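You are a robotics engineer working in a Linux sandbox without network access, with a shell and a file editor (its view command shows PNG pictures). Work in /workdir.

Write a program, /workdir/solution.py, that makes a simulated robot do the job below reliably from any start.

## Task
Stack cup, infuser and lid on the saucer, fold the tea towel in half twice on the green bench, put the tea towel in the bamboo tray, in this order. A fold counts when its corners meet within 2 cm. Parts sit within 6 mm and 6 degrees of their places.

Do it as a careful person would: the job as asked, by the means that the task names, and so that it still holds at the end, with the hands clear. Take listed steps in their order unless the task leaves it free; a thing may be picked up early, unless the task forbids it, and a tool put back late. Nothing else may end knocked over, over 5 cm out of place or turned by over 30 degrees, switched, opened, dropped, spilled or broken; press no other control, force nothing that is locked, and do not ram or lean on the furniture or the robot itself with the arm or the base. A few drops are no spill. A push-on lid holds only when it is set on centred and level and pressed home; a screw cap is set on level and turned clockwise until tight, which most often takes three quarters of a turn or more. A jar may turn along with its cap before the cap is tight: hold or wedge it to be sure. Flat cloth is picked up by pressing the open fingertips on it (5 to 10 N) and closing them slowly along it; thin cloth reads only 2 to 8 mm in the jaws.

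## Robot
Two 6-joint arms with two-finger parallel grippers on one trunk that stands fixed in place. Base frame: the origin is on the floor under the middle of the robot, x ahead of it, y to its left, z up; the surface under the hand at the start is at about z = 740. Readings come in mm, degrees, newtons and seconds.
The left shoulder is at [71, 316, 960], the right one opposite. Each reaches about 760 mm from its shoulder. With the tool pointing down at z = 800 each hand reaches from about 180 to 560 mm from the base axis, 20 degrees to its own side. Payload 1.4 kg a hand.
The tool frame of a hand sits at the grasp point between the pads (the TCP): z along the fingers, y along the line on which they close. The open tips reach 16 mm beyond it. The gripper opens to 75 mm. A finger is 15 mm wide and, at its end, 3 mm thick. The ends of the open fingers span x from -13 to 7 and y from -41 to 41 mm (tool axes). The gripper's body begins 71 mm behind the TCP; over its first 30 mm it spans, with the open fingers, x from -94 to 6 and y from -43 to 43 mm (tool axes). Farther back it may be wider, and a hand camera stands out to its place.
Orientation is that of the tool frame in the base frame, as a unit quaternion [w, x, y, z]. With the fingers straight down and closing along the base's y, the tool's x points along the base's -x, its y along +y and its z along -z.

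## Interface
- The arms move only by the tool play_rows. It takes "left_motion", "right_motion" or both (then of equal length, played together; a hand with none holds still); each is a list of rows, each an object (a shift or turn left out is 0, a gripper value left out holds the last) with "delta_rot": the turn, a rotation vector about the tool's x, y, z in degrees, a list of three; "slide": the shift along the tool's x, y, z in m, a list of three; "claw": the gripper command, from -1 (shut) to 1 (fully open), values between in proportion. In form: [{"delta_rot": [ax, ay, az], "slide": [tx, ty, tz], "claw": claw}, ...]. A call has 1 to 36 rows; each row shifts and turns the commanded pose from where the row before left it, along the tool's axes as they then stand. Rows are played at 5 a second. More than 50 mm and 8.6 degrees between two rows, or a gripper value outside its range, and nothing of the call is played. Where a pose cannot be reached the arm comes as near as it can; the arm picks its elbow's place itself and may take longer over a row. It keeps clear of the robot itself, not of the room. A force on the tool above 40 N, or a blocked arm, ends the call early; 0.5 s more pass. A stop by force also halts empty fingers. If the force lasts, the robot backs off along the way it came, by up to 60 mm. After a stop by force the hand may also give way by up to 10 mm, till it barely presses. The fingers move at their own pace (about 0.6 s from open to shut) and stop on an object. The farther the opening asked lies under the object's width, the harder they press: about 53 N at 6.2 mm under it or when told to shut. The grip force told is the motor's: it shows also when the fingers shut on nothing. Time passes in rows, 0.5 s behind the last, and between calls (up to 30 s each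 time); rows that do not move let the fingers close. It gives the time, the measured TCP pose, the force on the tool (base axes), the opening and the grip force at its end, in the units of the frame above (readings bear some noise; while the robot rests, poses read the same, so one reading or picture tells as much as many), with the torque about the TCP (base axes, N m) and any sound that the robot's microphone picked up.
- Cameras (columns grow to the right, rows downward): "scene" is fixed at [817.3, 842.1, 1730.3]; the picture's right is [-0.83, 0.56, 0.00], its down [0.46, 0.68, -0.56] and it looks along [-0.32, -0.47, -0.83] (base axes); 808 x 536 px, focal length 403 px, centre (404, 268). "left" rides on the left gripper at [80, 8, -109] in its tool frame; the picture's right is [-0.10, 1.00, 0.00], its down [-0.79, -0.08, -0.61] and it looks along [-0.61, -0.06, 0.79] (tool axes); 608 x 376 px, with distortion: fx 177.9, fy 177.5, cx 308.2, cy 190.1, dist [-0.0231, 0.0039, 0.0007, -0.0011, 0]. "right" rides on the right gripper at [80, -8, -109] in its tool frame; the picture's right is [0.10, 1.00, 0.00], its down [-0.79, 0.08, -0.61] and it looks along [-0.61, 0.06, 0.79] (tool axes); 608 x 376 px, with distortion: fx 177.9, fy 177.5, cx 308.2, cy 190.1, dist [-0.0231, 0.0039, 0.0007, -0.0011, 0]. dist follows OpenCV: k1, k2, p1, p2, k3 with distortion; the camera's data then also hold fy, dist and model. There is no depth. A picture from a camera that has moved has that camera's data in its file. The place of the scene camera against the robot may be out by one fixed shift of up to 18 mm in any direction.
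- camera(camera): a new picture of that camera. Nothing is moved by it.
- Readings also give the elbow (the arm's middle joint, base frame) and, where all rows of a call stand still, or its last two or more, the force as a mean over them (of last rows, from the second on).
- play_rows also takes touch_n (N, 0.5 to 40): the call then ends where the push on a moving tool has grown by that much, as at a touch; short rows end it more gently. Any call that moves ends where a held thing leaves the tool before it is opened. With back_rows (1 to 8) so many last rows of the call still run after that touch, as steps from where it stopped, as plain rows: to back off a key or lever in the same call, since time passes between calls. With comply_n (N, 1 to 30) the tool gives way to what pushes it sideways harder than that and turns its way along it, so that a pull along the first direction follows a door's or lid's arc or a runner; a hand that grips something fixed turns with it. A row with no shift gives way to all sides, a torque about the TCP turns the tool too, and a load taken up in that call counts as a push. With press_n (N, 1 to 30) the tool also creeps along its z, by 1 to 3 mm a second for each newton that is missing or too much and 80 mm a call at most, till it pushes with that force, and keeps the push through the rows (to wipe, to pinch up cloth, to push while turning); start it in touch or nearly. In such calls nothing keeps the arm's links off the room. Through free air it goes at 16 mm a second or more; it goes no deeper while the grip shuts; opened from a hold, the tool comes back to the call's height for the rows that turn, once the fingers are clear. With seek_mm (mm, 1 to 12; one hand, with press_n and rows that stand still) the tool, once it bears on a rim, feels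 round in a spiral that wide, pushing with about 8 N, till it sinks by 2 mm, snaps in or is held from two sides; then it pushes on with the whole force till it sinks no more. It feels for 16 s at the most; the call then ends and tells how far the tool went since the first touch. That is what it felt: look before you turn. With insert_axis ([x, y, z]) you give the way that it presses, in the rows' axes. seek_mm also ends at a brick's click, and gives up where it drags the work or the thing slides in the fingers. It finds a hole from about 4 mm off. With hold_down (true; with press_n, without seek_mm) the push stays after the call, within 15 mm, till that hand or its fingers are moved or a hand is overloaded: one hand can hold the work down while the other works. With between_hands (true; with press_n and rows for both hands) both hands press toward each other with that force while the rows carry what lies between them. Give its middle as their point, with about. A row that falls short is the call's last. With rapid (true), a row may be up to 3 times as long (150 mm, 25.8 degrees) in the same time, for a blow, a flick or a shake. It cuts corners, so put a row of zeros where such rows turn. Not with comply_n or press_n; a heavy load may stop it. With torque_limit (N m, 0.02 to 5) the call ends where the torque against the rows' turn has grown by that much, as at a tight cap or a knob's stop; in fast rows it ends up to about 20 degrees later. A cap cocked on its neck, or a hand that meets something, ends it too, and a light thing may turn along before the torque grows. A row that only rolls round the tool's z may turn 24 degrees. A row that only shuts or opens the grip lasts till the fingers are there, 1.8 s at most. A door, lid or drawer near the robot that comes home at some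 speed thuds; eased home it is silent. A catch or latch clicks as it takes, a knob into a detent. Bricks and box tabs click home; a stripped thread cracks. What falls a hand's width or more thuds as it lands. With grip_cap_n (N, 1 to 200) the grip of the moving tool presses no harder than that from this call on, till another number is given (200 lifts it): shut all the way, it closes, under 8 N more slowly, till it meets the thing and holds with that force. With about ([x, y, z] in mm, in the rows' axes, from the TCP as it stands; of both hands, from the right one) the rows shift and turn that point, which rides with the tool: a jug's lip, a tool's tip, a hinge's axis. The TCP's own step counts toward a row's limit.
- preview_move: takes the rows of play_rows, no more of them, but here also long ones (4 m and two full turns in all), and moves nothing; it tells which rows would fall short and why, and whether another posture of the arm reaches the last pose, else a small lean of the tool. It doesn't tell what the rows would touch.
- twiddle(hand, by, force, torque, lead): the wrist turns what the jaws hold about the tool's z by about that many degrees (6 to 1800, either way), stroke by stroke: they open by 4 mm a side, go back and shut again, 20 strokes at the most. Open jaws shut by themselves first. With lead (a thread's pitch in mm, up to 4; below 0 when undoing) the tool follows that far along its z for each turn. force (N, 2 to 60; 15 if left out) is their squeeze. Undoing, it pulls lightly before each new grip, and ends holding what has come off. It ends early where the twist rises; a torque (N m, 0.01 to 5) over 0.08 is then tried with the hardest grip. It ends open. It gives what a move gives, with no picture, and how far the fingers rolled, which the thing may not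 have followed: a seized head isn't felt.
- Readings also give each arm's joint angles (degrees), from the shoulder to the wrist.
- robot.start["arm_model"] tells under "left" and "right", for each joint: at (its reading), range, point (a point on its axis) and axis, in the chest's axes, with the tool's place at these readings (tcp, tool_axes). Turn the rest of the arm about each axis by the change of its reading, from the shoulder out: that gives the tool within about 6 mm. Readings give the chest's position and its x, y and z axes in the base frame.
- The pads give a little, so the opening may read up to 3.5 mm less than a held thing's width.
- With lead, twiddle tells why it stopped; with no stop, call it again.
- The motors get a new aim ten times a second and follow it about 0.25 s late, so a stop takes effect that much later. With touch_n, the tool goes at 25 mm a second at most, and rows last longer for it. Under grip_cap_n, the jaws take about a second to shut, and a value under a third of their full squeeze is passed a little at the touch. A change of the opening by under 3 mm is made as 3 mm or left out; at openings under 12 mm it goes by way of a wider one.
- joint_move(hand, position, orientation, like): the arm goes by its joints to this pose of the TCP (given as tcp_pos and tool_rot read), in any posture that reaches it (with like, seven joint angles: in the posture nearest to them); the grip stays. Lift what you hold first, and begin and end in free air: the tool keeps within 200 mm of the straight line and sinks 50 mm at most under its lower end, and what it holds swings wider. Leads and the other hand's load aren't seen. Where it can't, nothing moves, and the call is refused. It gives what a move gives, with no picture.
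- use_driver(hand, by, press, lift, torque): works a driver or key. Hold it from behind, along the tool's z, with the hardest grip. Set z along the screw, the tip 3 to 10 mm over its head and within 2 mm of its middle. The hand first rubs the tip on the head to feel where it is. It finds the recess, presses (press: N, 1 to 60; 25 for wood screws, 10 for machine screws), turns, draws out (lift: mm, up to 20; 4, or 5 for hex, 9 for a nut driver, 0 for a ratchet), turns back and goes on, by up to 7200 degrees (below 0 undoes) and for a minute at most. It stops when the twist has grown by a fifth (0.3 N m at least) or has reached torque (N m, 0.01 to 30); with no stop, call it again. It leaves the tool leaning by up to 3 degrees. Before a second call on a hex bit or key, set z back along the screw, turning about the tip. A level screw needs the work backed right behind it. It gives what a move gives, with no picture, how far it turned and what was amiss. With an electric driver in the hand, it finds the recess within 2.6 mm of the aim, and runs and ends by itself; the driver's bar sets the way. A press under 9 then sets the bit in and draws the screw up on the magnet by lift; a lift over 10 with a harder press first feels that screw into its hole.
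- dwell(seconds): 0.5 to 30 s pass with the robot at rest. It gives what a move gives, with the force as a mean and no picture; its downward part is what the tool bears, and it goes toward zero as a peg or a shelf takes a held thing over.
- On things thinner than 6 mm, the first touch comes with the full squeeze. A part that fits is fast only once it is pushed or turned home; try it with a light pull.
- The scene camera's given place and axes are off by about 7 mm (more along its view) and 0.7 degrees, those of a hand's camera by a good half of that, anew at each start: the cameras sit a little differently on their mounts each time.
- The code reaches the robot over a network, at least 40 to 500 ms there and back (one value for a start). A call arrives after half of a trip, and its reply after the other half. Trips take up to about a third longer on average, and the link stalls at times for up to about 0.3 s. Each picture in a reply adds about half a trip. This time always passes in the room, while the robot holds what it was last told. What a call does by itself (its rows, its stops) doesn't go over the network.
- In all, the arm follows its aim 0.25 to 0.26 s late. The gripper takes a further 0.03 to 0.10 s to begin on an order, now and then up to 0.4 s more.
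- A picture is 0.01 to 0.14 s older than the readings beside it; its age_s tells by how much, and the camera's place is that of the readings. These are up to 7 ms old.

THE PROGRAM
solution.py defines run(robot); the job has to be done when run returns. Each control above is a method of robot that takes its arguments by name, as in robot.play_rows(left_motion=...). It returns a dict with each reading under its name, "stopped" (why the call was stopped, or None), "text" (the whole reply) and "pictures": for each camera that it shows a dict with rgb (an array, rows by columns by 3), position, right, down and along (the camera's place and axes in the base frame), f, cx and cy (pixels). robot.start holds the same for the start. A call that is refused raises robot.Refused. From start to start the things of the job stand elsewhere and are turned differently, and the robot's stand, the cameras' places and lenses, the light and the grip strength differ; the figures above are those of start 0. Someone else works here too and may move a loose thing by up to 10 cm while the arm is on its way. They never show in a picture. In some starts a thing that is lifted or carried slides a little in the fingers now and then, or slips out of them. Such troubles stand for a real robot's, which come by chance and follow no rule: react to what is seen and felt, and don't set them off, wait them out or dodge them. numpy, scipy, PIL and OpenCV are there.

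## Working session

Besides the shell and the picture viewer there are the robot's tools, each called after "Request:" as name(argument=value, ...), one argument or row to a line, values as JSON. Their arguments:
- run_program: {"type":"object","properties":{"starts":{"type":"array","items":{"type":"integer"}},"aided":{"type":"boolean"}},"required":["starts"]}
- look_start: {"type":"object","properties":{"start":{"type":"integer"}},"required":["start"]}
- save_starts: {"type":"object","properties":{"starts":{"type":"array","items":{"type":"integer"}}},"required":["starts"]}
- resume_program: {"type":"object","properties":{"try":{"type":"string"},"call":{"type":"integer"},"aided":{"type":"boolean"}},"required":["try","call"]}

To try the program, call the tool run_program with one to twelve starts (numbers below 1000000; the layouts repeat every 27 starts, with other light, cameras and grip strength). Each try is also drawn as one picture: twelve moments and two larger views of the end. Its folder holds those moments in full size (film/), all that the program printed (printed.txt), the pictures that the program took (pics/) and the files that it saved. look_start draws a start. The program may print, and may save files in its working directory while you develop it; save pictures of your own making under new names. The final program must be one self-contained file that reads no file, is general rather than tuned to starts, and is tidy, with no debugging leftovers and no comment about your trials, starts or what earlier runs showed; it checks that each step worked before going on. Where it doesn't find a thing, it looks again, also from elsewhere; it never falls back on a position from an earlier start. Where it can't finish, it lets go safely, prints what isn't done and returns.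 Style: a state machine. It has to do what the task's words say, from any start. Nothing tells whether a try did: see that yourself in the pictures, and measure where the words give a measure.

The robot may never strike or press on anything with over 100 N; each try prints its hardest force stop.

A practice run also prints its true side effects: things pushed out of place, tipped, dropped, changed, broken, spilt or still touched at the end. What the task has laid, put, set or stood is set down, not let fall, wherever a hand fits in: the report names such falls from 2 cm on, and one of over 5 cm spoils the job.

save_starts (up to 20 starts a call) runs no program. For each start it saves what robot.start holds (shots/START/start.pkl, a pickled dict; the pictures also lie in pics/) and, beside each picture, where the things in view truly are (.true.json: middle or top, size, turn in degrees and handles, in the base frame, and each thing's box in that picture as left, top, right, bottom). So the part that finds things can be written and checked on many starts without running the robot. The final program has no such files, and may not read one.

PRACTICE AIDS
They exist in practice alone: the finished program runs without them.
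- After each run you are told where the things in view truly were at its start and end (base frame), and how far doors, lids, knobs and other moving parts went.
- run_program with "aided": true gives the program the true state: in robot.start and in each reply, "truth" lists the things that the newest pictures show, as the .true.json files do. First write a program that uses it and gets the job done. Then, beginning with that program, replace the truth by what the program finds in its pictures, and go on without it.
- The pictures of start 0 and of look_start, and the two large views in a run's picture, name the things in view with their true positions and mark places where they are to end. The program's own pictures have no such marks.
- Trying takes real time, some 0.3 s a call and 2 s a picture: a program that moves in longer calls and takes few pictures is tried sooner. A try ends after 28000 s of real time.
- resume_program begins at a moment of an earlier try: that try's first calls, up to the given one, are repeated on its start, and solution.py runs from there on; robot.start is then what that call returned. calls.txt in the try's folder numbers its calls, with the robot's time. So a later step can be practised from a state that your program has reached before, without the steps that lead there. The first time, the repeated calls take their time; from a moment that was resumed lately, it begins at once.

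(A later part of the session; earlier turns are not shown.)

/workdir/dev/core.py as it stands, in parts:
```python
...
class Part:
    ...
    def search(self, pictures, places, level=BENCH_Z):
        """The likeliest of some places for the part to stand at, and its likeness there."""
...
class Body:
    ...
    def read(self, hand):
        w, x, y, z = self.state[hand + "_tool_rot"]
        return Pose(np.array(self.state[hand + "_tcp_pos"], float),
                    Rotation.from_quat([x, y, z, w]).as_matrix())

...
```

```bash
cd /workdir; ls runs/158_start347; grep -n -i "stop\|force" runs/158_start347/calls.txt | head -20; tail -5 runs/158_start347/calls.txt | cut -c1-300; cat src/e_body.py
```

```text
calls.txt
data.pkl
film
film.png
notes.txt
pics
printed.txt
solution.py
states.pkl
303 284.5 s play_rows
304 284.5 s camera
305 284.6 s camera
306 284.8 s camera
307 285.0 s camera


# ---------------------------------------------------------------------------- moving and looking

ROW_TIME = 0.2
ROWS_PER_CALL = 36
JOINT_SPEED = 55.0


class Trouble(Exception):
    """A step did not go as planned."""


class Block(namedtuple("Block", "middle half rounding top")):
    """Something to keep clear of: a box with rounded sides that reaches up to a height."""

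    def gaps(self, some):
        aside = norm(np.maximum(abs(some[:, :2] - self.middle[:2]) - self.half, 0)) - self.rounding
        above = some[:, 2] - self.top
        outside = np.hypot(np.maximum(aside, 0), np.maximum(above, 0))
        return outside + np.minimum(np.maximum(aside, above), 0) - some[:, 3]


BENCH_BLOCK = Block(np.zeros(2), 5000.0, 0.0, BENCH_Z)
TRUNK_BLOCKS = [Block(BEAM.mean(0), np.ptp(BEAM, axis=0)[:2] / 2, 0.0, BEAM[:, 2].max()),
                *(Block(SHOULDER[hand], 0.0, 52.0, 1000.0) for hand in HANDS)]


def room_for(hand, pose, opening, blocks, fingers=True):
    """How far the hand and its wrist keep from the trunk and from these blocks."""
    some = balls(hand, pose, opening)[0 if fingers else 2 * len(FINGER_BALLS):TOOL_BALLS + 3]
    return min(block.gaps(some).min() for block in blocks + TRUNK_BLOCKS)


def swing(hand, start, goal, arch, count):
    """Poses on the way from start to goal by the joints, with the arm raised midway by arch."""
    q0, q1 = inverse(hand, start)[0], inverse(hand, goal)[0]
    path = []
    for t in np.linspace(0, 1, count + 1)[1:-1]:
        lift = arch * np.sin(np.pi * t) ** 0.7 * np.array([0, -1, 0, 0.5, 0, 0])
        q = np.clip(q0 + (q1 - q0) * t + lift, JOINT_LOW + 3, JOINT_HIGH - 3)
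        path.append(forward(hand, q)[0])
    return path + [goal]


def claw(opening):
    return float(np.clip(2 * opening / FULL_OPENING - 1, -1, 1))


def row(start, end, opening=None):
    """The row that leads from one pose to the next."""
    step = start.inverse() @ end
    grip = {} if opening is None else {"claw": claw(opening)}
    return {"slide": (step.p / 1000).tolist(), "delta_rot": turn_of(step.R).tolist(), **grip}


def camera_pose(data):
    u, _, v = np.linalg.svd(np.c_[data["right"], data["down"], data["along"]])
    return Pose(np.array(data["position"], float), u @ v)


class Body:
    """Both arms and all cameras, spoken to in the corrected frame."""

    def __init__(self, robot):
        self.robot, self.state = robot, robot.start
        self.chroma = {}
        pictures = robot.start["pictures"]
        scene = Picture(pictures["scene"], camera_pose(pictures["scene"]))
        scene.hide_beam()
        self.calibration = Calibration(find_bench(scene))
        for name in ("scene",) + HANDS:
            self.develop(name, pictures[name])

    def read(self, hand):
        w, x, y, z = self.state[hand + "_tool_rot"]
        return Pose(np.array(self.state[hand + "_tcp_pos"], float),
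                    Rotation.from_quat([x, y, z, w]).as_matrix())

    def pose(self, hand):
        return self.calibration.true_pose(hand, self.read(hand))

    def opening(self, hand):
        return self.state[hand + "_width"]

    def reaches(self, hand, pose, spare=17.0):
        return in_reach(hand, pose, spare - 25) and in_reach(
            hand, self.calibration.read_pose(hand, pose), spare)

    def look(self, name):
        return self.develop(name, self.robot.camera(camera=name)["pictures"][name])

    def develop(self, name, data):
        """Make a Picture of a camera's data, and learn from it where that camera is."""
        calibration, read = self.calibration, camera_pose(data)
        if name != "scene":
            read = Pose(self.read(name).p, read.R @ CAMERA_MOUNT[name].R.T)
        pose = calibration.camera(name, read)(calibration.x[calibration.PART[name]])
        picture = Picture(data, pose, self.chroma.get(name))
        self.chroma[name] = picture.bench_chroma
        if name != "scene":
            if self.opening(name) > FULL_OPENING - 2 and not calibration.knows_mount(name):
                calibration.fit_fingers(name, picture, self.opening(name))
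            picture.hide_hand(calibration.mount(name), self.opening(name))
        picture.hide_beam()
        for hand in HANDS:
            if hand != name:
                picture.hide_balls(balls(hand, self.pose(hand), self.opening(hand)))
        calibration.fit_bench(name, read, picture)
        if name != "scene" and calibration.belied_by(picture):
            note("forget", name)
            calibration.forget(name)
            calibration.fit_bench(name, read, picture)
        return picture

    def play(self, rows, **options):
        """Play rows of equal length for one hand or both. Returns why they stopped early."""
        for first in range(0, len(next(iter(rows.values()))), ROWS_PER_CALL):
            motions = {hand + "_motion": some[first:first + ROWS_PER_CALL]
                       for hand, some in rows.items()}
            self.state = self.robot.play_rows(**motions, **options)
            if self.state["stopped"]:
                return self.state["stopped"]
            if "out of reach" in self.state["text"]:
                return "out of reach"
        return None

    def rest(self, seconds):
        self.state = self.robot.dwell(seconds=seconds)

    def reads(self, paths):
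        """The paths as the arms would read them, each from where its hand stands."""
        return {hand: [self.read(hand)] + [self.calibration.read_pose(hand, pose) for pose in path]
                for hand, path in paths.items()}

    def can(self, paths):
        """Whether the robot would get through these waypoints without meeting itself."""
        motions = {hand + "_motion": [row(a, b) for a, b in zip(poses, poses[1:])]
                   for hand, poses in self.reads(paths).items()}
        return "fall short" not in self.robot.preview_move(**motions)["text"]

    def move(self, paths, speed=200.0, spin=38.0, opening=None, **options):
        """Lead the hands through their waypoints, in step with each other."""
        reads = self.reads(paths)
        twists = {hand: np.array([a.twist_to(b) for a, b in zip(poses, poses[1:])])
                  for hand, poses in reads.items()}
        seconds = 1e-3
        for hand, poses in reads.items():
            joints = np.diff([inverse(hand, pose)[0] for pose in poses], axis=0)
            seconds = np.maximum(seconds, np.max([norm(twists[hand][:, :3]) / speed,
                                                  norm(twists[hand][:, 3:]) / spin,
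                                                  abs(joints).max(1) / JOINT_SPEED], axis=0))
        clock = np.r_[0, np.cumsum(seconds)]
        ticks = np.linspace(0, clock[-1], 1 + int(np.ceil(clock[-1] / ROW_TIME)))
        progress = np.interp(ticks, clock, np.arange(len(clock)))
        legs = np.minimum(progress.astype(int), len(seconds) - 1)
        rows = {}
        for hand, poses in reads.items():
            steps = [poses[k].nudged((t - k) * twists[hand][k]) for t, k in zip(progress, legs)]
            rows[hand] = [row(a, b, opening) for a, b in zip(steps, steps[1:])]
        return self.play(rows, **options)

    def lead(self, paths, **options):
        """Move, and take it for trouble if the arms are stopped or fall far short."""
        stopped = self.move(paths, **options)
        short = max(norm(self.pose(hand).p - path[-1].p) for hand, path in paths.items())
        if self.state["stopped"] or stopped and short > 25:
            raise Trouble(f"the arm stopped ({stopped})")

    def settle(self, goals, tolerance=1.0, tries=3):
        """Work off what sag and friction have left between the hands and their goals."""
        for _ in range(tries):
            off = {hand: [goal] for hand, goal in goals.items()
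                   if norm(self.pose(hand).p - goal.p) > tolerance}
            if not off or self.move(off, speed=60.0):
                return

    def way_for(self, goals, blocks):
        """Swings to these goals, in an arch as high as it has to be; None if there is none."""
        for arch in (0, 6, 12, 20, 30, 42):
            paths = {hand: swing(hand, self.pose(hand), goal, arch, 12)
                     for hand, goal in goals.items()}
            rooms = [[room_for(hand, pose, self.opening(hand), blocks + [BENCH_BLOCK])
                      for pose in [self.pose(hand)] + path] for hand, path in paths.items()]
            clear = all(min(room) >= min(25, room[0] - 2, room[-1] - 2) for room in rooms)
            if clear and self.can(paths):
                return paths
        return None

    def travel(self, goals, blocks, opening=None):
        """Swing empty hands to their goals: together if they can, else one after the other."""
        for hands in [list(goals)] + [[hand] for hand in goals if len(goals) > 1]:
            paths = self.way_for({hand: goals[hand] for hand in hands}, blocks)
            if paths:
                self.lead(paths, opening=opening)
                rest = {hand: goal for hand, goal in goals.items() if hand not in hands}
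                return rest and self.travel(rest, blocks, opening)
        raise Trouble("no free way for the arm")

    def step(self, shifts, speed=150.0):
        """Shift the hands, drawing them in where an arm would else come to be stretched out."""
        paths = {}
        for hand, shift in shifts.items():
            pose = self.pose(hand).shifted(shift)
            beyond = inverse(hand, self.calibration.read_pose(hand, pose))[1] + 10
            paths[hand] = [pose.shifted(-max(0, beyond) * towards(bearing(hand, pose.p)))]
        return self.move(paths, speed)

    def withdraw(self, hands=HANDS):
        """Take the hands up and to their own sides."""
        for aside, up in ((0, 45), (50, 70)) if hands else ():
            self.step({hand: [0, aside * SIDE[hand], up] for hand in hands})

    def grip(self, hands, opening, pace=12.0, **options):
        """Open or shut the fingers by so many mm a row."""
        for _ in range(5):
            count = max(2, int(max(abs(self.opening(hand) - opening) for hand in hands) / pace))
            rows = {hand: [{"claw": claw(width), "delta_rot": [0, 0, 0.02 * (-1) ** k]} for k, width
                           in enumerate(np.linspace(self.opening(hand), opening, count + 1)[1:])]
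                    + [{}] * 2 for hand in hands}
            if not self.play(rows, **options):
                return
```

```bash
cd /workdir; cut -c1-230 runs/158_start347/notes.txt | tail -150
```

```text
[4 2] state find_towel
[9 5] tray [494,-519] yaw 0.2 d[297,297] w[226,223]
[9 5] towel [508,-143] yaw 0.1 d[309,308] w[458,458] || err [[1,0],[-2,2],[-2,2],[4,2]] top 752.0
[9 5] !FOUND 0 [508,-143] yaw 0.1 d[309,308] w[458,458] || [[353,-372,741],[664,-373,741],[664,85,741],[350,83,743]] top 752.0
[10 5] state check_towel
[10 5] state slide_towel
[10 5] slide [-54.4,12.9,0.0] 0
[15 7] towel [509,-143] yaw -0.1 d[308,307] w[459,458] || err [[0,-1],[-3,2],[-1,2],[5,3]] top 752.0
[21 13] pressed [-0.3,-1.1,0.2] [-0.1,0.5,1.2]
[23 16] state find_towel
[28 18] tray [494,-519] yaw 0.3 d[298,297] w[227,224]
[28 18] towel [469,-137] yaw -0.5 d[316,316] w[456,451] || err [[-2,-1],[0,4],[0,0],[-1,-1]] top 743.0
[28 18] !FOUND 0 [469,-137] yaw -0.5 d[316,316] w[456,451] || [[309,-363,741],[625,-367,741],[629,88,741],[314,93,743]] top 743.0
[29 18] state check_towel
[29 18] state first_fold
[34 22] towel [469,-136] yaw -0.7 d[317,316] w[455,456] || err [[-1,3],[0,2],[0,3],[0,2]] top 743.0
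[39 28] pressed [1.0,-0.4,1.7] [4.5,0.4,4.0]
[43 40] PINCHED [2.3,1.9] [2.3,-1.9] 38.77 [475,-137] yaw -0.0 d[319,317] w[414,419] || err [[-2,2],[1,2],[1,1],[2,-1]] top 758.0
[43 40] way -15 0 0 0
[44 40] way -21 0 0 0
[45 40] way -15 0 0 25
[46 40] way -15 0 25 0
[47 40] way -21 0 0 25
[48 40] way -21 0 25 0
[49 40] way -15 0 0 50
[50 40] way -15 0 25 25
[51 40] way -15 0 50 0
[52 40] way -15 12 0 0
[53 40] way -21 0 0 50
[54 40] way -21 0 25 25
[55 40] way -21 0 50 0
[56 40] way -15 0 25 50
[57 40] way -15 0 50 25
[58 40] way -15 0 75 0
[59 40] way -21 12 0 0
[60 40] easing 68.00 [531.3,-23.6,0.0] {'left': 12, 'right': 0} [-7.2,10.6,21.4,10.6,10.6,14.3,10.6,10.6,10.6,-0.2,-0.2] [-9.1,-7.0,-0.3,-0.3,-3.7,-0.3,-0.3,-0.3,-7.0,-10.4,-17.1]
[61 47] hang [2.3,1.9]
[63 52] station [334.9,-168.9,971.6] [569.3,-258.2,972.5]
[64 53] station [351.1,-136.4,955.7] [585.6,-228.0,957.3]
[65 55] station [332.2,-180.2,962.8] [567.8,-270.0,958.6]
[67 60] station [336.5,-167.4,933.9] [571.1,-257.5,934.2]
[68 61] station [362.3,-105.9,887.7] [598.7,-201.0,888.3]
[69 63] station [386.4,-47.5,836.6] [624.0,-140.7,837.6]
[70 64] station [396.0,-18.1,791.2] [634.8,-108.2,790.4]
[71 65] station [400.1,-6.8,764.8] [639.3,-96.3,762.3]
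[73 65] ledge -4.93 -2.50 [399.9,-7.1,764.5] [638.3,-96.2,761.3]
[77 67] ledge -4.50 -1.06 [403.8,-3.0,763.6] [639.1,-93.1,764.1]
[81 69] ledge -3.84 -0.00 [405.0,-0.5,763.6] [639.5,-90.6,764.1]
[84 70] ledge -2.93 1.20 [405.7,2.5,763.5] [641.2,-87.9,764.3]
[88 72] ledge -0.65 2.04 [406.6,5.4,764.1] [642.0,-85.8,763.5]
[91 72] ledge 1.84 2.18 [407.6,7.9,763.7] [643.5,-83.1,764.4]
[95 74] ledge 5.28 4.01 [408.8,10.6,764.0] [644.7,-79.1,764.7]
[98 75] ledge 6.48 4.87 [408.8,10.7,764.1] [645.8,-77.7,763.8]
[102 80] state find_towel
[107 82] tray [494,-519] yaw 0.2 d[297,297] w[224,223]
[107 82] towel [494,-110] yaw -21.8 d[315,316] w[204,236] || HALF [-14,-36,11] [1,6,1] yaw -25.5 at [[338,-128,741],[598,-276,741]] top 760.0
[107 82] !FOUND 1 [494,-110] yaw -21.8 d[315,316] w[204,236] || HALF [-14,-36,11] [1,6,1] yaw -25.5 at [[338,-128,741],[598,-276,741]] top 760.0
[108 82] state check_towel
[108 82] state second_fold
[113 86] towel [495,-110] yaw -22.8 d[323,323] w[195,229] || HALF [-14,-36,11] [1,6,1] yaw -25.5 at [[338,-128,741],[598,-277,741]] top 760.0
[113 86] side left -7.95 [533.5,-16.9,740.0]
[113 86] side right -7.61 [457.4,-207.2,740.0]
[119 93] pressed [2.5,-5.4,-1.0] [4.0,1.3,0.2]
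[120 93] corner -1.67 [459.3,-212.8,740.7] 0.48 -0.42 11.60 12.70
[126 98] pressed [0.6,-3.8,-1.1] [4.4,1.7,0.7]
[127 98] corner -0.29 [459.1,-213.6,740.9] 0.47 -0.32 12.20 12.50
[133 104] pressed [-0.1,-4.4,-1.4] [0.5,0.5,0.5]
[134 104] corner 2.88 [454.7,-215.2,740.5] 0.26 -0.26 9.90 13.30
[140 110] pressed [-1.9,-4.2,-1.4] [2.2,0.1,0.7]
[141 110] corner 0.78 [457.4,-213.6,740.8] 0.38 -0.37 11.10 12.80
[147 116] pressed [-2.2,-3.3,-1.5] [3.2,1.4,0.9]
[148 116] corner -0.75 [458.7,-211.6,740.9] 0.41 -0.40 11.80 13.50
[152 121] pressed [1.2,-4.2,-0.6] [3.0,-0.1,1.0]
[153 121] corner -0.31 [458.3,-213.6,741.1] 0.40 -0.36 11.30 13.60
[158 126] pressed [1.2,-4.4,-1.4] [3.5,0.8,0.9]
[159 126] corner -0.07 [458.7,-212.8,741.0] 0.37 -0.47 11.90 12.90
[159 126] level 0.37 -0.47
[160 127] level 0.43 -0.44
[162 140] !EMPTY 1.50 || HALF [16,-44,0] [1,7,1] yaw -28.1 at [[344,-124,741],[591,-285,741]] top 765.0
[171 149] pressed [4.0,1.9,1.6]
[172 149] corner -2.00 [459.2,-211.7,741.7] 0.21 -0.36 12.90 14.20
[177 154] pressed [4.0,0.8,1.3]
[178 154] corner -0.61 [458.6,-214.5,741.3] 0.20 -0.45 11.60 14.20
[178 154] level -0.45
[179 155] level -0.25
[184 164] PINCHED [1.5,2.5] [-15.3,14.0] 15.47 [502,-118] yaw -26.1 d[302,314] w[192,222] || HALF [22,-52,0] [-9,1,2] yaw -30.0 at [[343,-117,741],[586,-288,741]] top 768.0
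[187 178] state find_towel
[192 181] tray [494,-520] yaw 0.3 d[299,298] w[227,224]
[192 181] towel [501,-120] yaw -23.0 d[312,311] w[211,231] || HALF [17,-57,0] [-7,1,2] yaw -28.7 at [[343,-114,741],[599,-287,741]] top 765.0
[192 181] !FOUND 1 [501,-120] yaw -23.0 d[312,311] w[211,231] || HALF [17,-57,0] [-7,1,2] yaw -28.7 at [[343,-114,741],[599,-287,741]] top 765.0
[193 181] state check_towel
[193 181] state second_fold
[198 185] towel [500,-120] yaw -23.2 d[316,314] w[202,218] || HALF [17,-57,0] [-7,1,2] yaw -28.7 at [[344,-114,741],[599,-287,741]] top 765.0
[198 185] side left -6.19 [546.9,-27.7,740.0]
[198 185] side right 0.06 [457.2,-214.8,740.0]
[204 191] pressed [0.6,-7.8,-0.7] [2.9,1.7,1.6]
[205 191] corner -4.20 [460.3,-212.8,741.7] 0.25 -0.33 8.70 12.30
[210 197] pressed [-0.5,-7.1,-0.8] [3.1,-0.4,0.6]
[211 197] corner 0.20 [459.2,-218.0,740.7] 0.27 -0.32 8.80 12.90
[216 202] pressed [2.7,-9.2,-0.6] [3.2,0.6,0.1]
[217 202] corner 0.06 [459.5,-216.8,740.4] 0.28 -0.35 10.10 13.90
[222 207] pressed [0.6,-8.6,-0.5] [1.4,0.2,0.7]
[223 207] corner 0.56 [457.5,-217.3,740.7] 0.27 -0.36 9.30 11.90
[229 213] pressed [-0.1,-7.0,-1.1] [4.5,1.4,0.8]
[230 213] corner -1.03 [461.1,-215.8,740.9] 0.21 -0.33 10.30 13.00
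[236 219] pressed [1.2,-8.6,-0.9] [2.2,-0.1,0.6]
[237 219] corner 0.40 [458.1,-217.9,740.6] 0.23 -0.30 10.10 11.90
[243 226] pressed [1.1,-9.1,-0.4] [-1.1,-0.8,0.7]
[244 226] corner 1.68 [454.8,-218.3,740.6] 0.29 -0.14 9.70 11.00
[244 226] level 0.29 -0.14
[245 227] level 0.30 -0.09
[248 236] !EMPTY 2.30 || HALF [11,-58,-1] [-13,-1,2] yaw -32.4 at [[350,-102,742],[592,-289,741]] top 768.0
[257 244] pressed [3.6,1.4,1.6]
[258 244] corner -4.52 [460.3,-214.9,741.7] 0.13 -0.32 12.70 11.20
[264 250] pressed [4.9,0.9,1.1]
[265 250] corner -0.92 [460.3,-218.7,741.1] 0.14 -0.34 12.70 11.40
[269 255] pressed [4.3,1.6,0.8]
[270 255] corner -0.29 [459.3,-218.6,740.9] 0.13 -0.41 12.40 12.20
[270 255] level -0.41
[271 256] level -0.42
[276 265] PINCHED [2.3,2.7] [52.6,11.4] 16.45 [502,-126] yaw -25.4 d[311,287] w[189,229] || HALF [19,-64,-2] [-12,-1,2] yaw -32.6 at [[356,-105,743],[588,-291,741]] top 773.0
[283 276] state find_towel
[288 280] tray [494,-520] yaw 0.4 d[299,298] w[225,224]
[288 280] towel [508,-127] yaw -27.2 d[317,302] w[210,226] || HALF [14,-62,-1] [-12,-1,2] yaw -32.9 at [[355,-106,742],[595,-298,741]] top 768.0
[288 280] !FOUND 1 [508,-127] yaw -27.2 d[317,302] w[210,226] || HALF [14,-62,-1] [-12,-1,2] yaw -32.9 at [[355,-106,742],[595,-298,741]] top 768.0
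[289 280] state check_towel
[289 280] state second_fold
[289 280] state find_towel
[294 281] tray [494,-519] yaw 0.3 d[299,298] w[224,223]
[294 281] towel [508,-126] yaw -27.5 d[319,303] w[205,228] || HALF [14,-62,-1] [-12,-1,2] yaw -32.9 at [[355,-106,742],[595,-298,741]] top 768.0
[294 281] !FOUND 1 [508,-126] yaw -27.5 d[319,303] w[205,228] || HALF [14,-62,-1] [-12,-1,2] yaw -32.9 at [[355,-106,742],[595,-298,741]] top 768.0
[295 281] state check_towel
[295 281] state second_fold
[295 281] state find_towel
[300 283] tray [494,-519] yaw 0.2 d[300,299] w[223,223]
[300 283] towel [508,-126] yaw -27.2 d[320,302] w[207,228] || HALF [14,-62,-1] [-12,-1,2] yaw -32.9 at [[355,-106,742],[595,-298,741]] top 768.0
[300 283] !FOUND 1 [508,-126] yaw -27.2 d[320,302] w[207,228] || HALF [14,-62,-1] [-12,-1,2] yaw -32.9 at [[355,-106,742],[595,-298,741]] top 768.0
[301 283] state check_towel
[301 283] state second_fold
[301 283] state find_towel
[306 284] tray [494,-519] yaw 0.3 d[299,298] w[224,222]
[306 284] towel [509,-125] yaw -27.7 d[320,302] w[204,228] || HALF [14,-62,-1] [-12,-1,2] yaw -32.9 at [[355,-106,742],[595,-298,741]] top 768.0
[306 284] !FOUND 1 [509,-125] yaw -27.7 d[320,302] w[204,228] || HALF [14,-62,-1] [-12,-1,2] yaw -32.9 at [[355,-106,742],[595,-298,741]] top 768.0
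[307 284] state check_towel
[307 284] state second_fold
```

```bash
cd /workdir; cat dev/hooks.py dev/full.py | head -150; python3 - <<'E'
import pickle
s=pickle.load(open('runs/158_start347/states.pkl','rb'))
print(type(s),len(s))
print(s[0] if isinstance(s,list) else list(s)[:5])
E
```

```text
"""Development only: notes and truth."""
import numpy as np
CTX={}
def truth_corners(r):
    t=g=None
    for p in r.pics[::-1][:3]:
        T=p.get('truth')
        if not T: continue
        T={a['name']:a for a in (T['things'] if isinstance(T,dict) else T)}
        t=t or T.get('tea towel');g=g or T.get('green bench')
    if g: CTX['top']=np.array(g['top'],float)
    if t and 'top' in CTX: return r.body.calibration.bench.apply(np.array(t['own_corners'])-CTX['top']),t
    return None,None
def I(a): return str(np.round(np.asarray(a,float)).astype(int).tolist()).replace(' ','')
def fmt(a):
    if isinstance(a,(float,np.floating)): return f'{a:.2f}'
    if hasattr(a,'corners'): return f'{I(a.middle[:2])} yaw {a.yaw:.1f} d{I(a.depths)} w{I(a.widths)}'
    if isinstance(a,(np.ndarray,list,tuple)):
        try: return str(np.round(np.asarray(a,float),1).tolist()).replace(' ','')
        except Exception: return str(a)
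    return str(a)
def state(r,o=None):
    C,t=truth_corners(r)
    if C is None: return ''
    n=np.linalg.norm;gap=max(n(a-b) for a in C for b in C)
    if gap<120: s=f'GAP {gap:.1f} {I((C-C.mean(0)))} at {I(C.mean(0))}'
    elif n(C[0]-C[3])<120:
        e=C[2]-C[3]+C[1]-C[0];a=np.arctan2(e[1],e[0]);R=np.array([[np.cos(a),-np.sin(a),0],[np.sin(a),np.cos(a),0],[0,0,1]])
        s=f'HALF {I((C[0]-C[3])@R)} {I((C[1]-C[2])@R)} yaw {np.degrees(a):.1f} at {I(C[[3,2]])}'
    elif o is not None: s=f'err {I((o.corners-C)[:,:2])}'
    else: s=I(C)
    return f" || {s} top {t['top_z']}"
def pack(o):
    f=lambda k:('part',k.name) if hasattr(k,'seat') else k
    return {k:({f(a):b for a,b in v.items()} if isinstance(v,dict) else v) for k,v in vars(o).items() if k not in('body','stacker','folder','robot')}
def note(*a):
    r=CTX.get('rec');tag=str(a[0])
    if r is not None: r.tag=tag.lstrip('!')
    if r is not None and 'objects' in CTX:
        import copy;b,*rest=CTX['objects']
        r.states[len(r.log)]=copy.deepcopy((b.calibration.x,b.calibration.P,b.chroma,[pack(o) for o in rest]),{id(p):p for p in CTX.get('keep',())})
    if CTX.get('quiet'): return
    if r is None: return print(*map(fmt,a))
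    line=' '.join([f"[{len(r.log)} {r.last['t']:.0f}]",*map(fmt,a)])
    if tag[0]=='!' and CTX.get('peek'):
        for c in CTX.get('also',{}).get(r.tag,[])+CTX['peek']: r.camera(camera=c)
        line+=state(r) if r.tag!='station' else ' '+str(np.round(truth_corners(r)[0],1).tolist()).replace(' ','')
    elif tag in('towel','PINCHED'): line+=state(r,a[-1])
    open('notes.txt','a').write(line+'\n')
    if tag=='!FOUND' and a[1]==CTX.get('stop'): raise TimeoutError
    if tag.isupper() and not CTX.get('mute'): print(line if tag!='PINCHED' else ' '.join(line.split()[:5]))
import sys;sys.path.insert(0,'/workdir/dev')
from core import *
import core,hooks,traceback,os
from rec import Rec
def run(robot):
    r=Rec(robot);hooks.CTX.update(rec=r,peek=['scene'] if robot.start.get('truth') else None,mute=True);job=Job(r);b=r.body=job.body;s=job.stacker;r.cap=520
    hooks.CTX['objects']=[job.body,job.stacker,job.folder]
    try:
        n=int(os.getcwd().split('start')[-1]);A=eval(open('/workdir/dev/variants.txt').read());V={**A.get('all',{}),**A.get(n,{})}
        print('VARIANT',V.pop('name',''));hooks.CTX['stop']=V.pop('STOP',None);cloth=V.pop('CLOTH',0);r.cap=V.pop('CAP',520)
        for k,v in V.items(): assert hasattr(core,k),k;setattr(core,k,v)
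        if cloth:
            from tutil import shot,true_foot,NAMES
            T=shot(n%27)[1]
            for n,k in NAMES.items(): s.where[getattr(core,k)]=upright(b.calibration.bench.apply(true_foot(T,n)-T['green bench']['top']))
            s.handle=T['infuser cup']['yaw'];s.stacked=4;job.done.add(STACKING)
            job.look_out(*LOOKOUTS[1]);job.run(job.find_towel)
        else: job.run(job.find_parts)
    except TimeoutError: print('CAP')
    except Exception: traceback.print_exc(file=sys.stdout)
    r.save()Traceback (most recent call last):
  File "<stdin>", line 2, in <module>
ModuleNotFoundError: No module named 'core'
```

```bash
cd /workdir; cat dev/rec.py | head -60; python3 - <<'E'
import pickle,sys
sys.path.insert(0,'dev')
d=pickle.load(open('runs/158_start347/data.pkl','rb'))
print(type(d), d.keys() if isinstance(d,dict) else len(d))
E
```

```text
"""Recorder proxy for experiments."""
import pickle,time,numpy as np
class Rec:
    def __init__(s,robot):
        s.r=robot;s.start=robot.start;s.Refused=robot.Refused;s.log=[];s.pics=[];s.last=robot.start;s.tag='';s.truth=robot.start.get('truth');s.t0=time.time();s.body=None;s.states={};s.cap=1e9
    def __getattr__(s,name):
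        f=getattr(s.r,name)
        def g(**k):
            if s.last['t']>s.cap: raise TimeoutError('CAP')
            r=f(**k)
            if 'truth' in r: s.truth=r['truth']
            if 't' in r: s.last=r
            s.log.append((name,k,{a:b for a,b in r.items() if a!='pictures'},s.tag))
            if name=='camera':
                c=k['camera'];p=dict(r['pictures'][c]);p.update(cam=c,tag=s.tag,call=len(s.log),truth=r.get('truth'),state={a:b for a,b in s.last.items() if a not in('pictures','truth')})
                if s.body is not None: p['x']=s.body.calibration.x.copy();p['P']=s.body.calibration.P.copy();p['chroma']=dict(s.body.chroma)
                s.pics.append(p)
            return r
        return g
    def things(s):
        t=s.truth;t=t['things'] if isinstance(t,dict) and 'things' in t else t
        return {x['name']:x for x in t}
    def show(s,tag,*hands):
        r=s.last;o=f"[{len(s.log)}] {tag} t={r['t']} real={time.time()-s.t0:.0f}"
        for h in hands: o+=f" | {h[0]} {s.body.pose(h).p.round(1)} F={r[h+'_wrist_force']} w={r[h+'_width']} g={r[h+'_grasp_force']}"
        print(o,r['stopped'] or '')
    def save(s): pickle.dump(s.states,open('states.pkl','wb'));pickle.dump({'log':s.log,'pics':s.pics,'start':s.start},open('data.pkl','wb'))
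<class 'dict'> dict_keys(['log', 'pics', 'start'])
```

```bash
cd /workdir; python3 - <<'E'
import pickle,sys,glob
sys.path.insert(0,'dev')
for f in sorted(glob.glob('runs/158_*/data.pkl'))+sorted(glob.glob('runs/157_*/data.pkl')):
    d=pickle.load(open(f,'rb'))
    for i,(n,k,r,tag) in enumerate(d['log']):
        if r.get('stopped'):
            print(f[5:17],i+1,n,tag,{a:(b if 'motion' not in a else len(b)) for a,b in k.items()},r['stopped'],r['left_wrist_force'],r['right_wrist_force'],r['left_width'],r['right_width'])
            if '347' in f: print('    ',r['text'][:400].replace('\n',' | '))
E
```

```text
158_start347 247 play_rows level {'left_motion': 6, 'right_motion': 6, 'press_n': 11.0, 'insert_axis': [0.5733219211499491, 0.004360986128193824, 0.8193185928122916]} stopped in row 1 (right hand): the held thing left the tool; the commanded pose is now the measured one [-1.3, 0.5, -0.1] [0.0, -0.8, 3.2] 36.5 35.1
     t: 229.1 | left_tcp_pos: [558.1, -39.7, 768.4] | left_tool_rot: [0.298, 0.716, 0.562, -0.288] | left_wrist_force: [-1.3, 0.5, -0.1] | left_moment: [-0.04, 0.04, -0.02] | left_width: 36.5 | left_grasp_force: 0.1 | left_joint angles: [25.8, 79.5, 0.0, 30.8, 48.2, 44.8, -68.9] | left_elbow: [312.1, 178.1, 1008.0] | right_tcp_pos: [456.5, -219.8, 753.1] | right_tool_rot: [0.182, -0.539, 0.806, 0.165] | right_wrist_force: [
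158_start347 277 play_rows PINCHED {'left_motion': 6, 'right_motion': 6, 'press_n': 11.0, 'insert_axis': [0.5733219211499491, 0.004360986128193824, 0.8193185928122916]} stopped in row 1 (left hand): the force on the tool passed its limit at 40 N (the readings are from after the stop); the commanded pose is now the measured one [-16.7, 7.4, -2.6] [-1.8, -0.5, 5.2] 13.4 13.7
     t: 266.2 | left_tcp_pos: [562.0, -62.8, 764.9] | left_tool_rot: [0.355, 0.703, 0.512, -0.343] | left_wrist_force: [-16.7, 7.4, -2.6] | left_moment: [0.06, 0.09, -0.04] | left_width: 13.4 | left_grasp_force: 0.0 | left_joint angles: [25.4, 83.9, 0.0, 27.8, 41.6, 35.0, -68.4] | left_elbow: [315.1, 179.1, 988.1] | right_tcp_pos: [470.9, -220.1, 752.6] | right_tool_rot: [0.208, -0.545, 0.798, 0.149] | right_wrist_force: [-
158_start347 278 play_rows PINCHED {'left_motion': 5, 'right_motion': 5, 'press_n': 11.0, 'insert_axis': [0.5733219211499491, 0.004360986128193824, 0.8193185928122916]} stopped in row 4 (left hand): the force on the tool passed its limit at 71 N (the readings are from after the stop); the commanded pose is now the measured one [-11.2, 13.1, 13.8] [-1.6, -2.5, 6.1] 48.3 47.7
     t: 269.2 | left_tcp_pos: [541.3, -51.5, 713.2] | left_tool_rot: [0.305, 0.69, 0.543, -0.368] | left_wrist_force: [-11.2, 13.1, 13.8] | left_moment: [1.35, -0.32, -0.05] | left_width: 48.3 | left_grasp_force: 0.3 | left_joint angles: [25.2, 94.9, 0.0, 15.0, 50.9, 35.1, -68.3] | left_elbow: [315.9, 179.0, 936.8] | right_tcp_pos: [480.4, -223.6, 753.2] | right_tool_rot: [0.22, -0.547, 0.797, 0.133] | right_wrist_force: [-
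158_start347 279 play_rows PINCHED {'left_motion': 4, 'right_motion': 4, 'press_n': 11.0, 'insert_axis': [0.5733219211499491, 0.004360986128193824, 0.8193185928122916]} stopped in row 4 (left hand): the arm was blocked; the commanded pose is now the measured one [0.6, 1.0, 11.9] [-0.2, 0.2, -0.3] 48.3 47.7
     t: 271.0 | left_tcp_pos: [551.0, -59.5, 723.3] | left_tool_rot: [0.327, 0.698, 0.528, -0.357] | left_wrist_force: [0.6, 1.0, 11.9] | left_mean force: [-0.76, -0.15, -2.19] | left_moment: [1.73, -0.38, 0.02] | left_width: 48.3 | left_grasp_force: 0.0 | left_joint angles: [25.6, 95.2, 0.0, 12.9, 49.1, 35.2, -68.2] | left_elbow: [315.1, 178.0, 936.1] | left hand out of reach, approached as far as the arm can: row 4 (row
158_start347 280 play_rows PINCHED {'left_motion': 4, 'right_motion': 4, 'press_n': 11.0, 'insert_axis': [0.5733219211499491, 0.004360986128193824, 0.8193185928122916]} stopped in row 4 (left hand): the force on the tool passed its limit at 48 N (the readings are from after the stop); the commanded pose is now the measured one [-1.7, 1.4, 14.2] [0.0, 0.6, 1.5] 48.3 47.7
     t: 273.0 | left_tcp_pos: [593.9, -76.8, 797.2] | left_tool_rot: [0.417, 0.713, 0.476, -0.303] | left_wrist_force: [-1.7, 1.4, 14.2] | left_mean force: [0.06, -1.45, 33.45] | left_moment: [1.52, 0.02, 0.18] | left_width: 48.3 | left_grasp_force: 0.1 | left_joint angles: [25.4, 88.2, 0.0, 14.9, 40.5, 35.7, -68.0] | left_elbow: [316.0, 178.0, 968.0] | right_tcp_pos: [479.9, -223.9, 753.1] | right_tool_rot: [0.221, -0.543,
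157_start328 145 play_rows level {'left_motion': 6, 'right_motion': 6, 'press_n': 11.0, 'insert_axis': [0.42265730609989943, 0.003495139203430857, 0.9062828397367585]} stopped in row 3 (right hand): the held thing left the tool; the commanded pose is now the measured one [0.8, -0.9, 0.8] [-1.2, -0.9, 4.0] 12.5 11.3
157_start330 127 play_rows level {'left_motion': 6, 'right_motion': 6, 'press_n': 11.0, 'insert_axis': [0.4226507288549386, 0.003495227275475979, 0.906285906755523]} stopped in row 2 (right hand): the held thing left the tool; the commanded pose is now the measured one [0.0, 0.4, 3.4] [-0.6, -0.4, 3.4] 23.2 23.1
157_start330 130 play_rows EMPTY {'right_motion': 1} stopped in row 1 (right hand): the held thing left the tool; the commanded pose is now the measured one [0.0, 0.9, 1.8] [-0.4, -0.6, -0.6] 3.8 0.0
157_start334 148 play_rows level {'left_motion': 6, 'right_motion': 6, 'press_n': 11.0, 'insert_axis': [0.4226434256124318, 0.00349530736346032, 0.9062893123125871]} stopped in row 3 (left hand): the held thing left the tool; the commanded pose is now the measured one [0.1, -0.2, 3.1] [-0.2, -0.3, 2.8] 10.8 12.2
```

```bash
cd /workdir; python3 - <<'E'
import glob,re
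rows=[]
for f in sorted(glob.glob('runs/1[3-5][0-9]_*/notes.txt')):
    L=open(f).read().split('\n')
    first=None;n=0;prev=''
    for l in L:
        if ' ledge ' in l and 'station' in prev:
            first=l.split()[3:5];n+=1
        if '!FOUND 1' in l and first and 'HALF' in l:
            h=re.search(r'HALF (\S+) (\S+)',l).groups()
            try: rows.append((min(float(a) for a in first if a!='None'),first,h,n,f[5:17]))
            except ValueError: pass
            break
        prev=l
rows.sort()
print(len(rows))
for r in rows[:32]: print(r)
print('bad');
for r in rows:
    a,b=eval(r[2][0]),eval(r[2][1])
    if max(map(abs,a[:2]+b[:2]))>13: print(r)
E
```

```text
119
(-9.38, ['-9.38', '-8.53'], ('[2,38,2]', '[2,41,1]'), 1, '144_start175')
(-8.45, ['27.30', '-8.45'], ('[16,-48,0]', '[25,10,0]'), 1, '145_start163')
(-4.93, ['-4.93', '-2.50'], ('[-14,-36,11]', '[1,6,1]'), 1, '158_start347')
(-4.47, ['-4.47', '-1.83'], ('[-2,11,1]', '[-2,6,2]'), 1, '155_start301')
(-4.18, ['-0.68', '-4.18'], ('[0,7,2]', '[0,8,2]'), 1, '158_start337')
(-4.11, ['-2.17', '-4.11'], ('[4,6,2]', '[2,10,1]'), 1, '147_start81/')
(-3.75, ['-2.30', '-3.75'], ('[0,9,2]', '[-2,10,2]'), 1, '157_start329')
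(-3.72, ['-3.72', '-2.62'], ('[4,7,2]', '[1,12,1]'), 1, '156_start314')
(-3.68, ['-2.05', '-3.68'], ('[1,10,2]', '[-2,9,2]'), 1, '146_start69/')
(-3.64, ['-2.80', '-3.64'], ('[3,7,2]', '[1,11,2]'), 1, '157_start326')
(-3.56, ['-3.56', '-2.42'], ('[2,5,2]', '[2,7,1]'), 1, '146_start58/')
(-3.49, ['-1.03', '-3.49'], ('[0,10,2]', '[-2,9,2]'), 1, '146_start55/')
(-3.47, ['-2.39', '-3.47'], ('[3,7,2]', '[2,10,1]'), 1, '157_start335')
(-3.45, ['-3.45', '-3.04'], ('[2,7,2]', '[2,11,1]'), 1, '155_start308')
(-3.37, ['-2.73', '-3.37'], ('[0,8,2]', '[-1,9,2]'), 1, '148_start125')
(-3.23, ['-3.23', '-1.26'], ('[2,8,2]', '[2,12,1]'), 1, '157_start324')
(-3.22, ['-2.44', '-3.22'], ('[1,10,2]', '[1,13,2]'), 1, '156_start313')
(-3.19, ['-2.24', '-3.19'], ('[3,9,2]', '[1,12,2]'), 1, '147_start57/')
(-3.19, ['-2.96', '-3.19'], ('[0,8,2]', '[0,9,2]'), 1, '147_start89/')
(-3.16, ['-2.63', '-3.16'], ('[-3,10,1]', '[-4,5,2]'), 1, '156_start317')
(-3.14, ['-2.10', '-3.14'], ('[4,7,2]', '[4,19,1]'), 1, '156_start312')
(-3.03, ['-3.03', '-1.75'], ('[1,7,2]', '[1,11,1]'), 1, '157_start328')
(-2.99, ['-2.79', '-2.99'], ('[0,9,2]', '[-1,7,2]'), 1, '158_start344')
(-2.98, ['-2.28', '-2.98'], ('[2,6,2]', '[3,12,1]'), 1, '158_start338')
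(-2.94, ['-2.11', '-2.94'], ('[-2,8,1]', '[-3,7,2]'), 1, '148_start120')
(-2.94, ['-2.91', '-2.94'], ('[3,5,2]', '[1,11,2]'), 1, '148_start126')
(-2.93, ['-2.93', '-2.74'], ('[-1,9,1]', '[-1,7,2]'), 1, '148_start88/')
(-2.84, ['-2.84', '-2.08'], ('[2,8,2]', '[0,9,2]'), 1, '158_start345')
(-2.83, ['-2.54', '-2.83'], ('[1,7,2]', '[0,8,2]'), 1, '157_start327')
(-2.77, ['-2.63', '-2.77'], ('[-2,9,1]', '[-3,6,2]'), 1, '155_start309')
(-2.75, ['-2.75', '-2.61'], ('[4,5,2]', '[1,10,1]'), 1, '148_start121')
(-2.74, ['-2.72', '-2.74'], ('[0,9,2]', '[-3,10,2]'), 1, '157_start325')
bad
(-9.38, ['-9.38', '-8.53'], ('[2,38,2]', '[2,41,1]'), 1, '144_start175')
(-8.45, ['27.30', '-8.45'], ('[16,-48,0]', '[25,10,0]'), 1, '145_start163')
(-4.93, ['-4.93', '-2.50'], ('[-14,-36,11]', '[1,6,1]'), 1, '158_start347')
(-3.14, ['-2.10', '-3.14'], ('[4,7,2]', '[4,19,1]'), 1, '156_start312')
(-1.83, ['-1.83', '3.39'], ('[29,-21,0]', '[28,17,0]'), 1, '144_start163')
(0.34, ['0.34', '3.16'], ('[1,9,2]', '[1,16,2]'), 1, '139_start143')
(1.35, ['2.32', '1.35'], ('[2,8,2]', '[-7,49,2]'), 1, '139_start158')
(1.37, ['1.37', '10.84'], ('[4,-3,1]', '[1,17,3]'), 1, '146_start57/')
(3.0, ['24.61', '3.00'], ('[2,21,2]', '[-3,-2,0]'), 1, '144_start180')
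(7.0, ['7.00', '18.13'], ('[0,10,2]', '[-1,14,2]'), 1, '144_start185')
(12.07, ['12.07', '14.90'], ('[-9,-33,2]', '[-5,10,2]'), 3, '147_start99/')
```

```bash
cd /workdir; grep -n "!END" -A40 runs/158_start346/notes.txt | cut -c1-220 | head -40; cat src/d_outlines.py
```

```text
74:[167 222] !END || GAP 18.8 [[-10,-5,-2],[1,2,2],[8,0,0],[0,2,-1]] at [507,-328,748] top 777.0
75-[168 222] state find_towel
76-[173 225] tray [335,-375] yaw 0.6 d[213,204] w[224,224]
77-[173 225] towel [385,-385] yaw -9.3 d[197,229] w[134,170] || GAP 18.8 [[-10,-5,-2],[1,2,2],[8,0,0],[0,2,-1]] at [507,-328,748] top 777.0
78-[173 225] !FOUND 2 [385,-385] yaw -9.3 d[197,229] w[134,170] || GAP 18.8 [[-10,-5,-2],[1,2,2],[8,0,0],[0,2,-1]] at [507,-328,748] top 777.0
79-[174 225] state check_tray
80-[174 225] state find_towel
81-[179 229] tray [335,-376] yaw 0.6 d[214,204] w[224,224]
82-[179 229] towel [386,-386] yaw -9.2 d[214,229] w[136,171] || GAP 18.8 [[-10,-5,-2],[1,2,2],[8,0,0],[0,2,-1]] at [507,-328,748] top 777.0
83-[179 229] !FOUND 2 [386,-386] yaw -9.2 d[214,229] w[136,171] || GAP 18.8 [[-10,-5,-2],[1,2,2],[8,0,0],[0,2,-1]] at [507,-328,748] top 777.0
84-[180 229] state check_tray
85-[180 229] state find_towel
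86-[185 233] tray [335,-375] yaw 0.3 d[214,204] w[222,225]
87-[185 233] towel [387,-386] yaw -11.0 d[215,234] w[135,172] || GAP 18.8 [[-10,-5,-2],[1,2,2],[8,0,0],[0,2,-1]] at [507,-328,748] top 777.0
88-[185 233] !FOUND 2 [387,-386] yaw -11.0 d[215,234] w[135,172] || GAP 18.8 [[-10,-5,-2],[1,2,2],[8,0,0],[0,2,-1]] at [507,-328,748] top 777.0
89-[186 233] state check_tray
90-[186 233] state find_towel
91-[191 237] tray [335,-375] yaw 0.3 d[214,203] w[221,224]
92-[191 237] towel [388,-388] yaw -10.0 d[212,241] w[129,172] || GAP 18.8 [[-10,-5,-2],[1,2,2],[8,0,0],[0,2,-1]] at [507,-328,748] top 777.0
93-[191 237] !FOUND 2 [388,-388] yaw -10.0 d[212,241] w[129,172] || GAP 18.8 [[-10,-5,-2],[1,2,2],[8,0,0],[0,2,-1]] at [507,-328,748] top 777.0
94-[192 237] state check_tray
95-[192 237] state find_towel
96-[197 241] tray [335,-374] yaw -0.0 d[214,204] w[221,223]
97-[197 241] towel [381,-386] yaw -14.8 d[230,247] w[114,159] || GAP 18.8 [[-10,-5,-2],[1,2,2],[8,0,0],[0,2,-1]] at [507,-328,748] top 777.0
98-[197 241] !FOUND 2 [381,-386] yaw -14.8 d[230,247] w[114,159] || GAP 18.8 [[-10,-5,-2],[1,2,2],[8,0,0],[0,2,-1]] at [507,-328,748] top 777.0
99-[198 241] state check_tray
100-[198 241] state find_towel
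101-[203 245] tray [436,-375] yaw -0.3 d[188,189] w[220,225]
102-[203 245] towel [383,-377] yaw -18.6 d[230,246] w[158,154] || GAP 18.8 [[-10,-5,-2],[1,2,2],[8,0,0],[0,2,-1]] at [507,-328,748] top 777.0
103-[203 245] !FOUND 2 [383,-377] yaw -18.6 d[230,246] w[158,154] || GAP 18.8 [[-10,-5,-2],[1,2,2],[8,0,0],[0,2,-1]] at [507,-328,748] top 777.0
104-[204 245] state check_tray


# ---------------------------------------------------------------------------- towel and tray

# The towel's check repeats after so many mm, and is at its lightest so far inward of the side.
CHECK_PERIOD, FIRST_CHECK = 39.5, 18.0
TRAY_HEIGHT = 30.0


class Outline:
    """A flat thing with four corners: near right, far right, far left, near left."""

    def __init__(self, corners):
        self.corners = corners
        self.middle = corners.mean(0)
        self.depths = norm(corners[[1, 2]] - corners[[0, 3]])
        self.widths = norm(corners[[3, 2]] - corners[[0, 1]])
        self.size = np.array([self.depths.mean(), self.widths.mean()])
        self.ahead = unit(np.cross(corners[2] + corners[3] - corners[0] - corners[1], UP)
                          + corners[1] + corners[2] - corners[0] - corners[3])
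        self.yaw = heading(self.ahead)

    @classmethod
    def find(cls, pictures, bench, colour, thickness, mark=None):
        """The largest patch of a colour on the bench, if need be near pixels of a second one."""
        plan = Plan(bench.p, BENCH_HALF - 4, 4.0)
        patch = plan.mean(pictures, colour, thickness / 2) > 0.5
        if mark:
            marks = cv2.blur(plan.mean(pictures, mark, thickness / 2), (13, 13))
            patch &= marks > 0.12
        patch = cv2.morphologyEx(patch.astype(np.uint8), cv2.MORPH_CLOSE, np.ones((3, 3)))
        patch = cv2.morphologyEx(patch, cv2.MORPH_OPEN, np.ones((7, 7)))
        _, labels, stats, _ = cv2.connectedComponentsWithStats(patch)
        areas = stats[1:, cv2.CC_STAT_AREA] * plan.cell ** 2
        if not (areas > 8000).any():
            return None
        box = cv2.boxPoints(cv2.minAreaRect(
            plan.xy[labels == 1 + np.argmax(areas)].astype(np.float32)))
        order = np.argsort([wrap(heading(corner - box.mean(0))) for corner in box])
        corners = np.array([at(corner, 0) for corner in box[order]])
        turns = [cls(np.roll(corners, k, axis=0)) for k in range(4)]
        return min(turns, key=lambda turned: abs(turned.yaw)).fit(pictures, colour, thickness, 12)

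    def fit(self, pictures, colour, thickness, spread):
        """The outline, with corners that may be off by about so much, refined on its edges."""
        steps = np.linspace(0.08, 0.92, 22)[:, None, None]
        shares = ((1 - steps) * np.eye(4) + steps * np.roll(np.eye(4), 1, axis=1)).reshape(-1, 4)
        sides = np.tile(np.roll(self.corners, -1, axis=0) - self.corners, (len(steps), 1))

        def moved(shifts):
            return self.corners + np.c_[shifts.reshape(4, 2), np.zeros(4)]

        def rim(picture, shifts):
            points = shares @ moved(shifts)
            averted = np.cross(sides, picture.pose.p - points)[:, 2] > 0
            return points + thickness * averted[:, None] * UP

        def residuals(shifts):
            return np.concatenate([
                ((picture.project(rim(picture, shifts)[rows]) - pixels) * normal).sum(1)
                for picture, (rows, pixels, normal) in zip(pictures, found)])

        shifts = np.zeros(8)
        for reach, scale in ((8, 3.0), (5, 1.5), (3, 1.0)):
            found = [picture.edges(rim(picture, shifts), rim(picture, shifts) + unit(sides), reach,
                                   getattr(picture, colour)) for picture in pictures]
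            if sum(len(edges[0]) for edges in found) < 15:
                break
            shifts = robust_fit(residuals, shifts, 0, np.eye(8) / spread ** 2, scale)[0]
        return Outline(moved(shifts))

    def stays(self, pictures, height):
        """Whether the pictures show next to no bare bench within the outline."""
        inner = np.array([self.point(*shares[:2]) for shares in rectangle(1 - 28 / self.size)])
        points = np.vstack([outline(inner, 10.0)[0] + z * UP for z in (0, height)])
        bare = sum(picture.sees(points) * (sample(picture.green, picture.project(points)) - 0.5)
                   for picture in pictures)
        return np.sum(bare > 0.1) < 14

    def hide(self, picture, height):
        """Leave a box of this outline and height out of a picture."""
        steps = np.linspace(0, 1, 15)[:, None, None]
        rim = (self.corners * steps + np.roll(self.corners, 1, axis=0) * (1 - steps)).reshape(-1, 3)
        picture.hide_ahead(np.vstack([rim, rim + height * UP]), 2)

    def point(self, ahead, left):
        """The point so far ahead of and to the left of the middle, by shares of the half sides."""
        weights = np.prod(1 + rectangle([ahead, left])[:, :2], axis=1) / 4
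        return weights @ self.corners

    def side(self, ahead, left):
        """A point of the right or left side, and the way inward from it."""
        return self.point(ahead, left), unit(self.point(ahead, -left) - self.point(ahead, left))

    def facing(self, way):
        """The middle of the long side that faces more nearly this way, and its way outward."""
        along = np.roll(self.corners, -1, axis=0) - self.corners
        outward = unit(np.cross(along, UP))
        k = max((0, 2) if self.size[0] > self.size[1] else (1, 3), key=lambda k: outward[k] @ way)
        return self.corners[k] + along[k] / 2, outward[k]


def cross_section(picture, origin, inward):
    """Look across the towel's side near a point of it.

    Returns how far inward of that point the side lies, and how far inward of the side the
    check of the top layer is at its lightest; None for either where too little is in view."""
    depths = np.arange(-35.0, 100.0)
    along = np.arange(-40, 40, 2)[:, None, None] * np.cross(inward, UP)
    pixels = picture.project(origin + along + depths[:, None] * inward + 2 * UP)
    rgb, clear = sample(picture.rgb, pixels), sample(picture.clear, pixels) > 0.99
    inside = rgb[clear & (depths > 20)]
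    seen = clear.sum(0) >= 6
    if len(inside) < 300 or not seen[abs(depths) < 17].all():
        return None, None
    neither_white_nor_blue = np.linalg.svd(inside, full_matrices=False)[2][2]
    bench = (clear * (rgb @ neither_white_nor_blue)).sum(0) / (clear.sum(0) + 1e-6)
    bench = np.where(seen, bench / np.median(bench[10:20][seen[10:20]]), 1.0 * (depths < 0))
    border = 18 + np.argmax(bench[18:] < 0.5)
    edge = depths[border - 8] - 0.5 + bench[border - 8:border + 8].sum()
    weights = np.clip(np.minimum(depths - edge - 12, edge + 66 - depths), 0, 8)
    rows = clear[:, weights > 0].all(1)
    if rows.sum() < 8:
        return edge, None
    angles = 2 * np.pi * (depths - edge) / CHECK_PERIOD
    waves = np.c_[np.cos(angles), np.sin(angles), np.ones(len(depths)), depths] * weights[:, None]
    wave = np.linalg.lstsq(waves, weights * rgb[rows, :, 0].mean(0), rcond=None)[0]
    return edge, heading(wave) / 360 * CHECK_PERIOD
```

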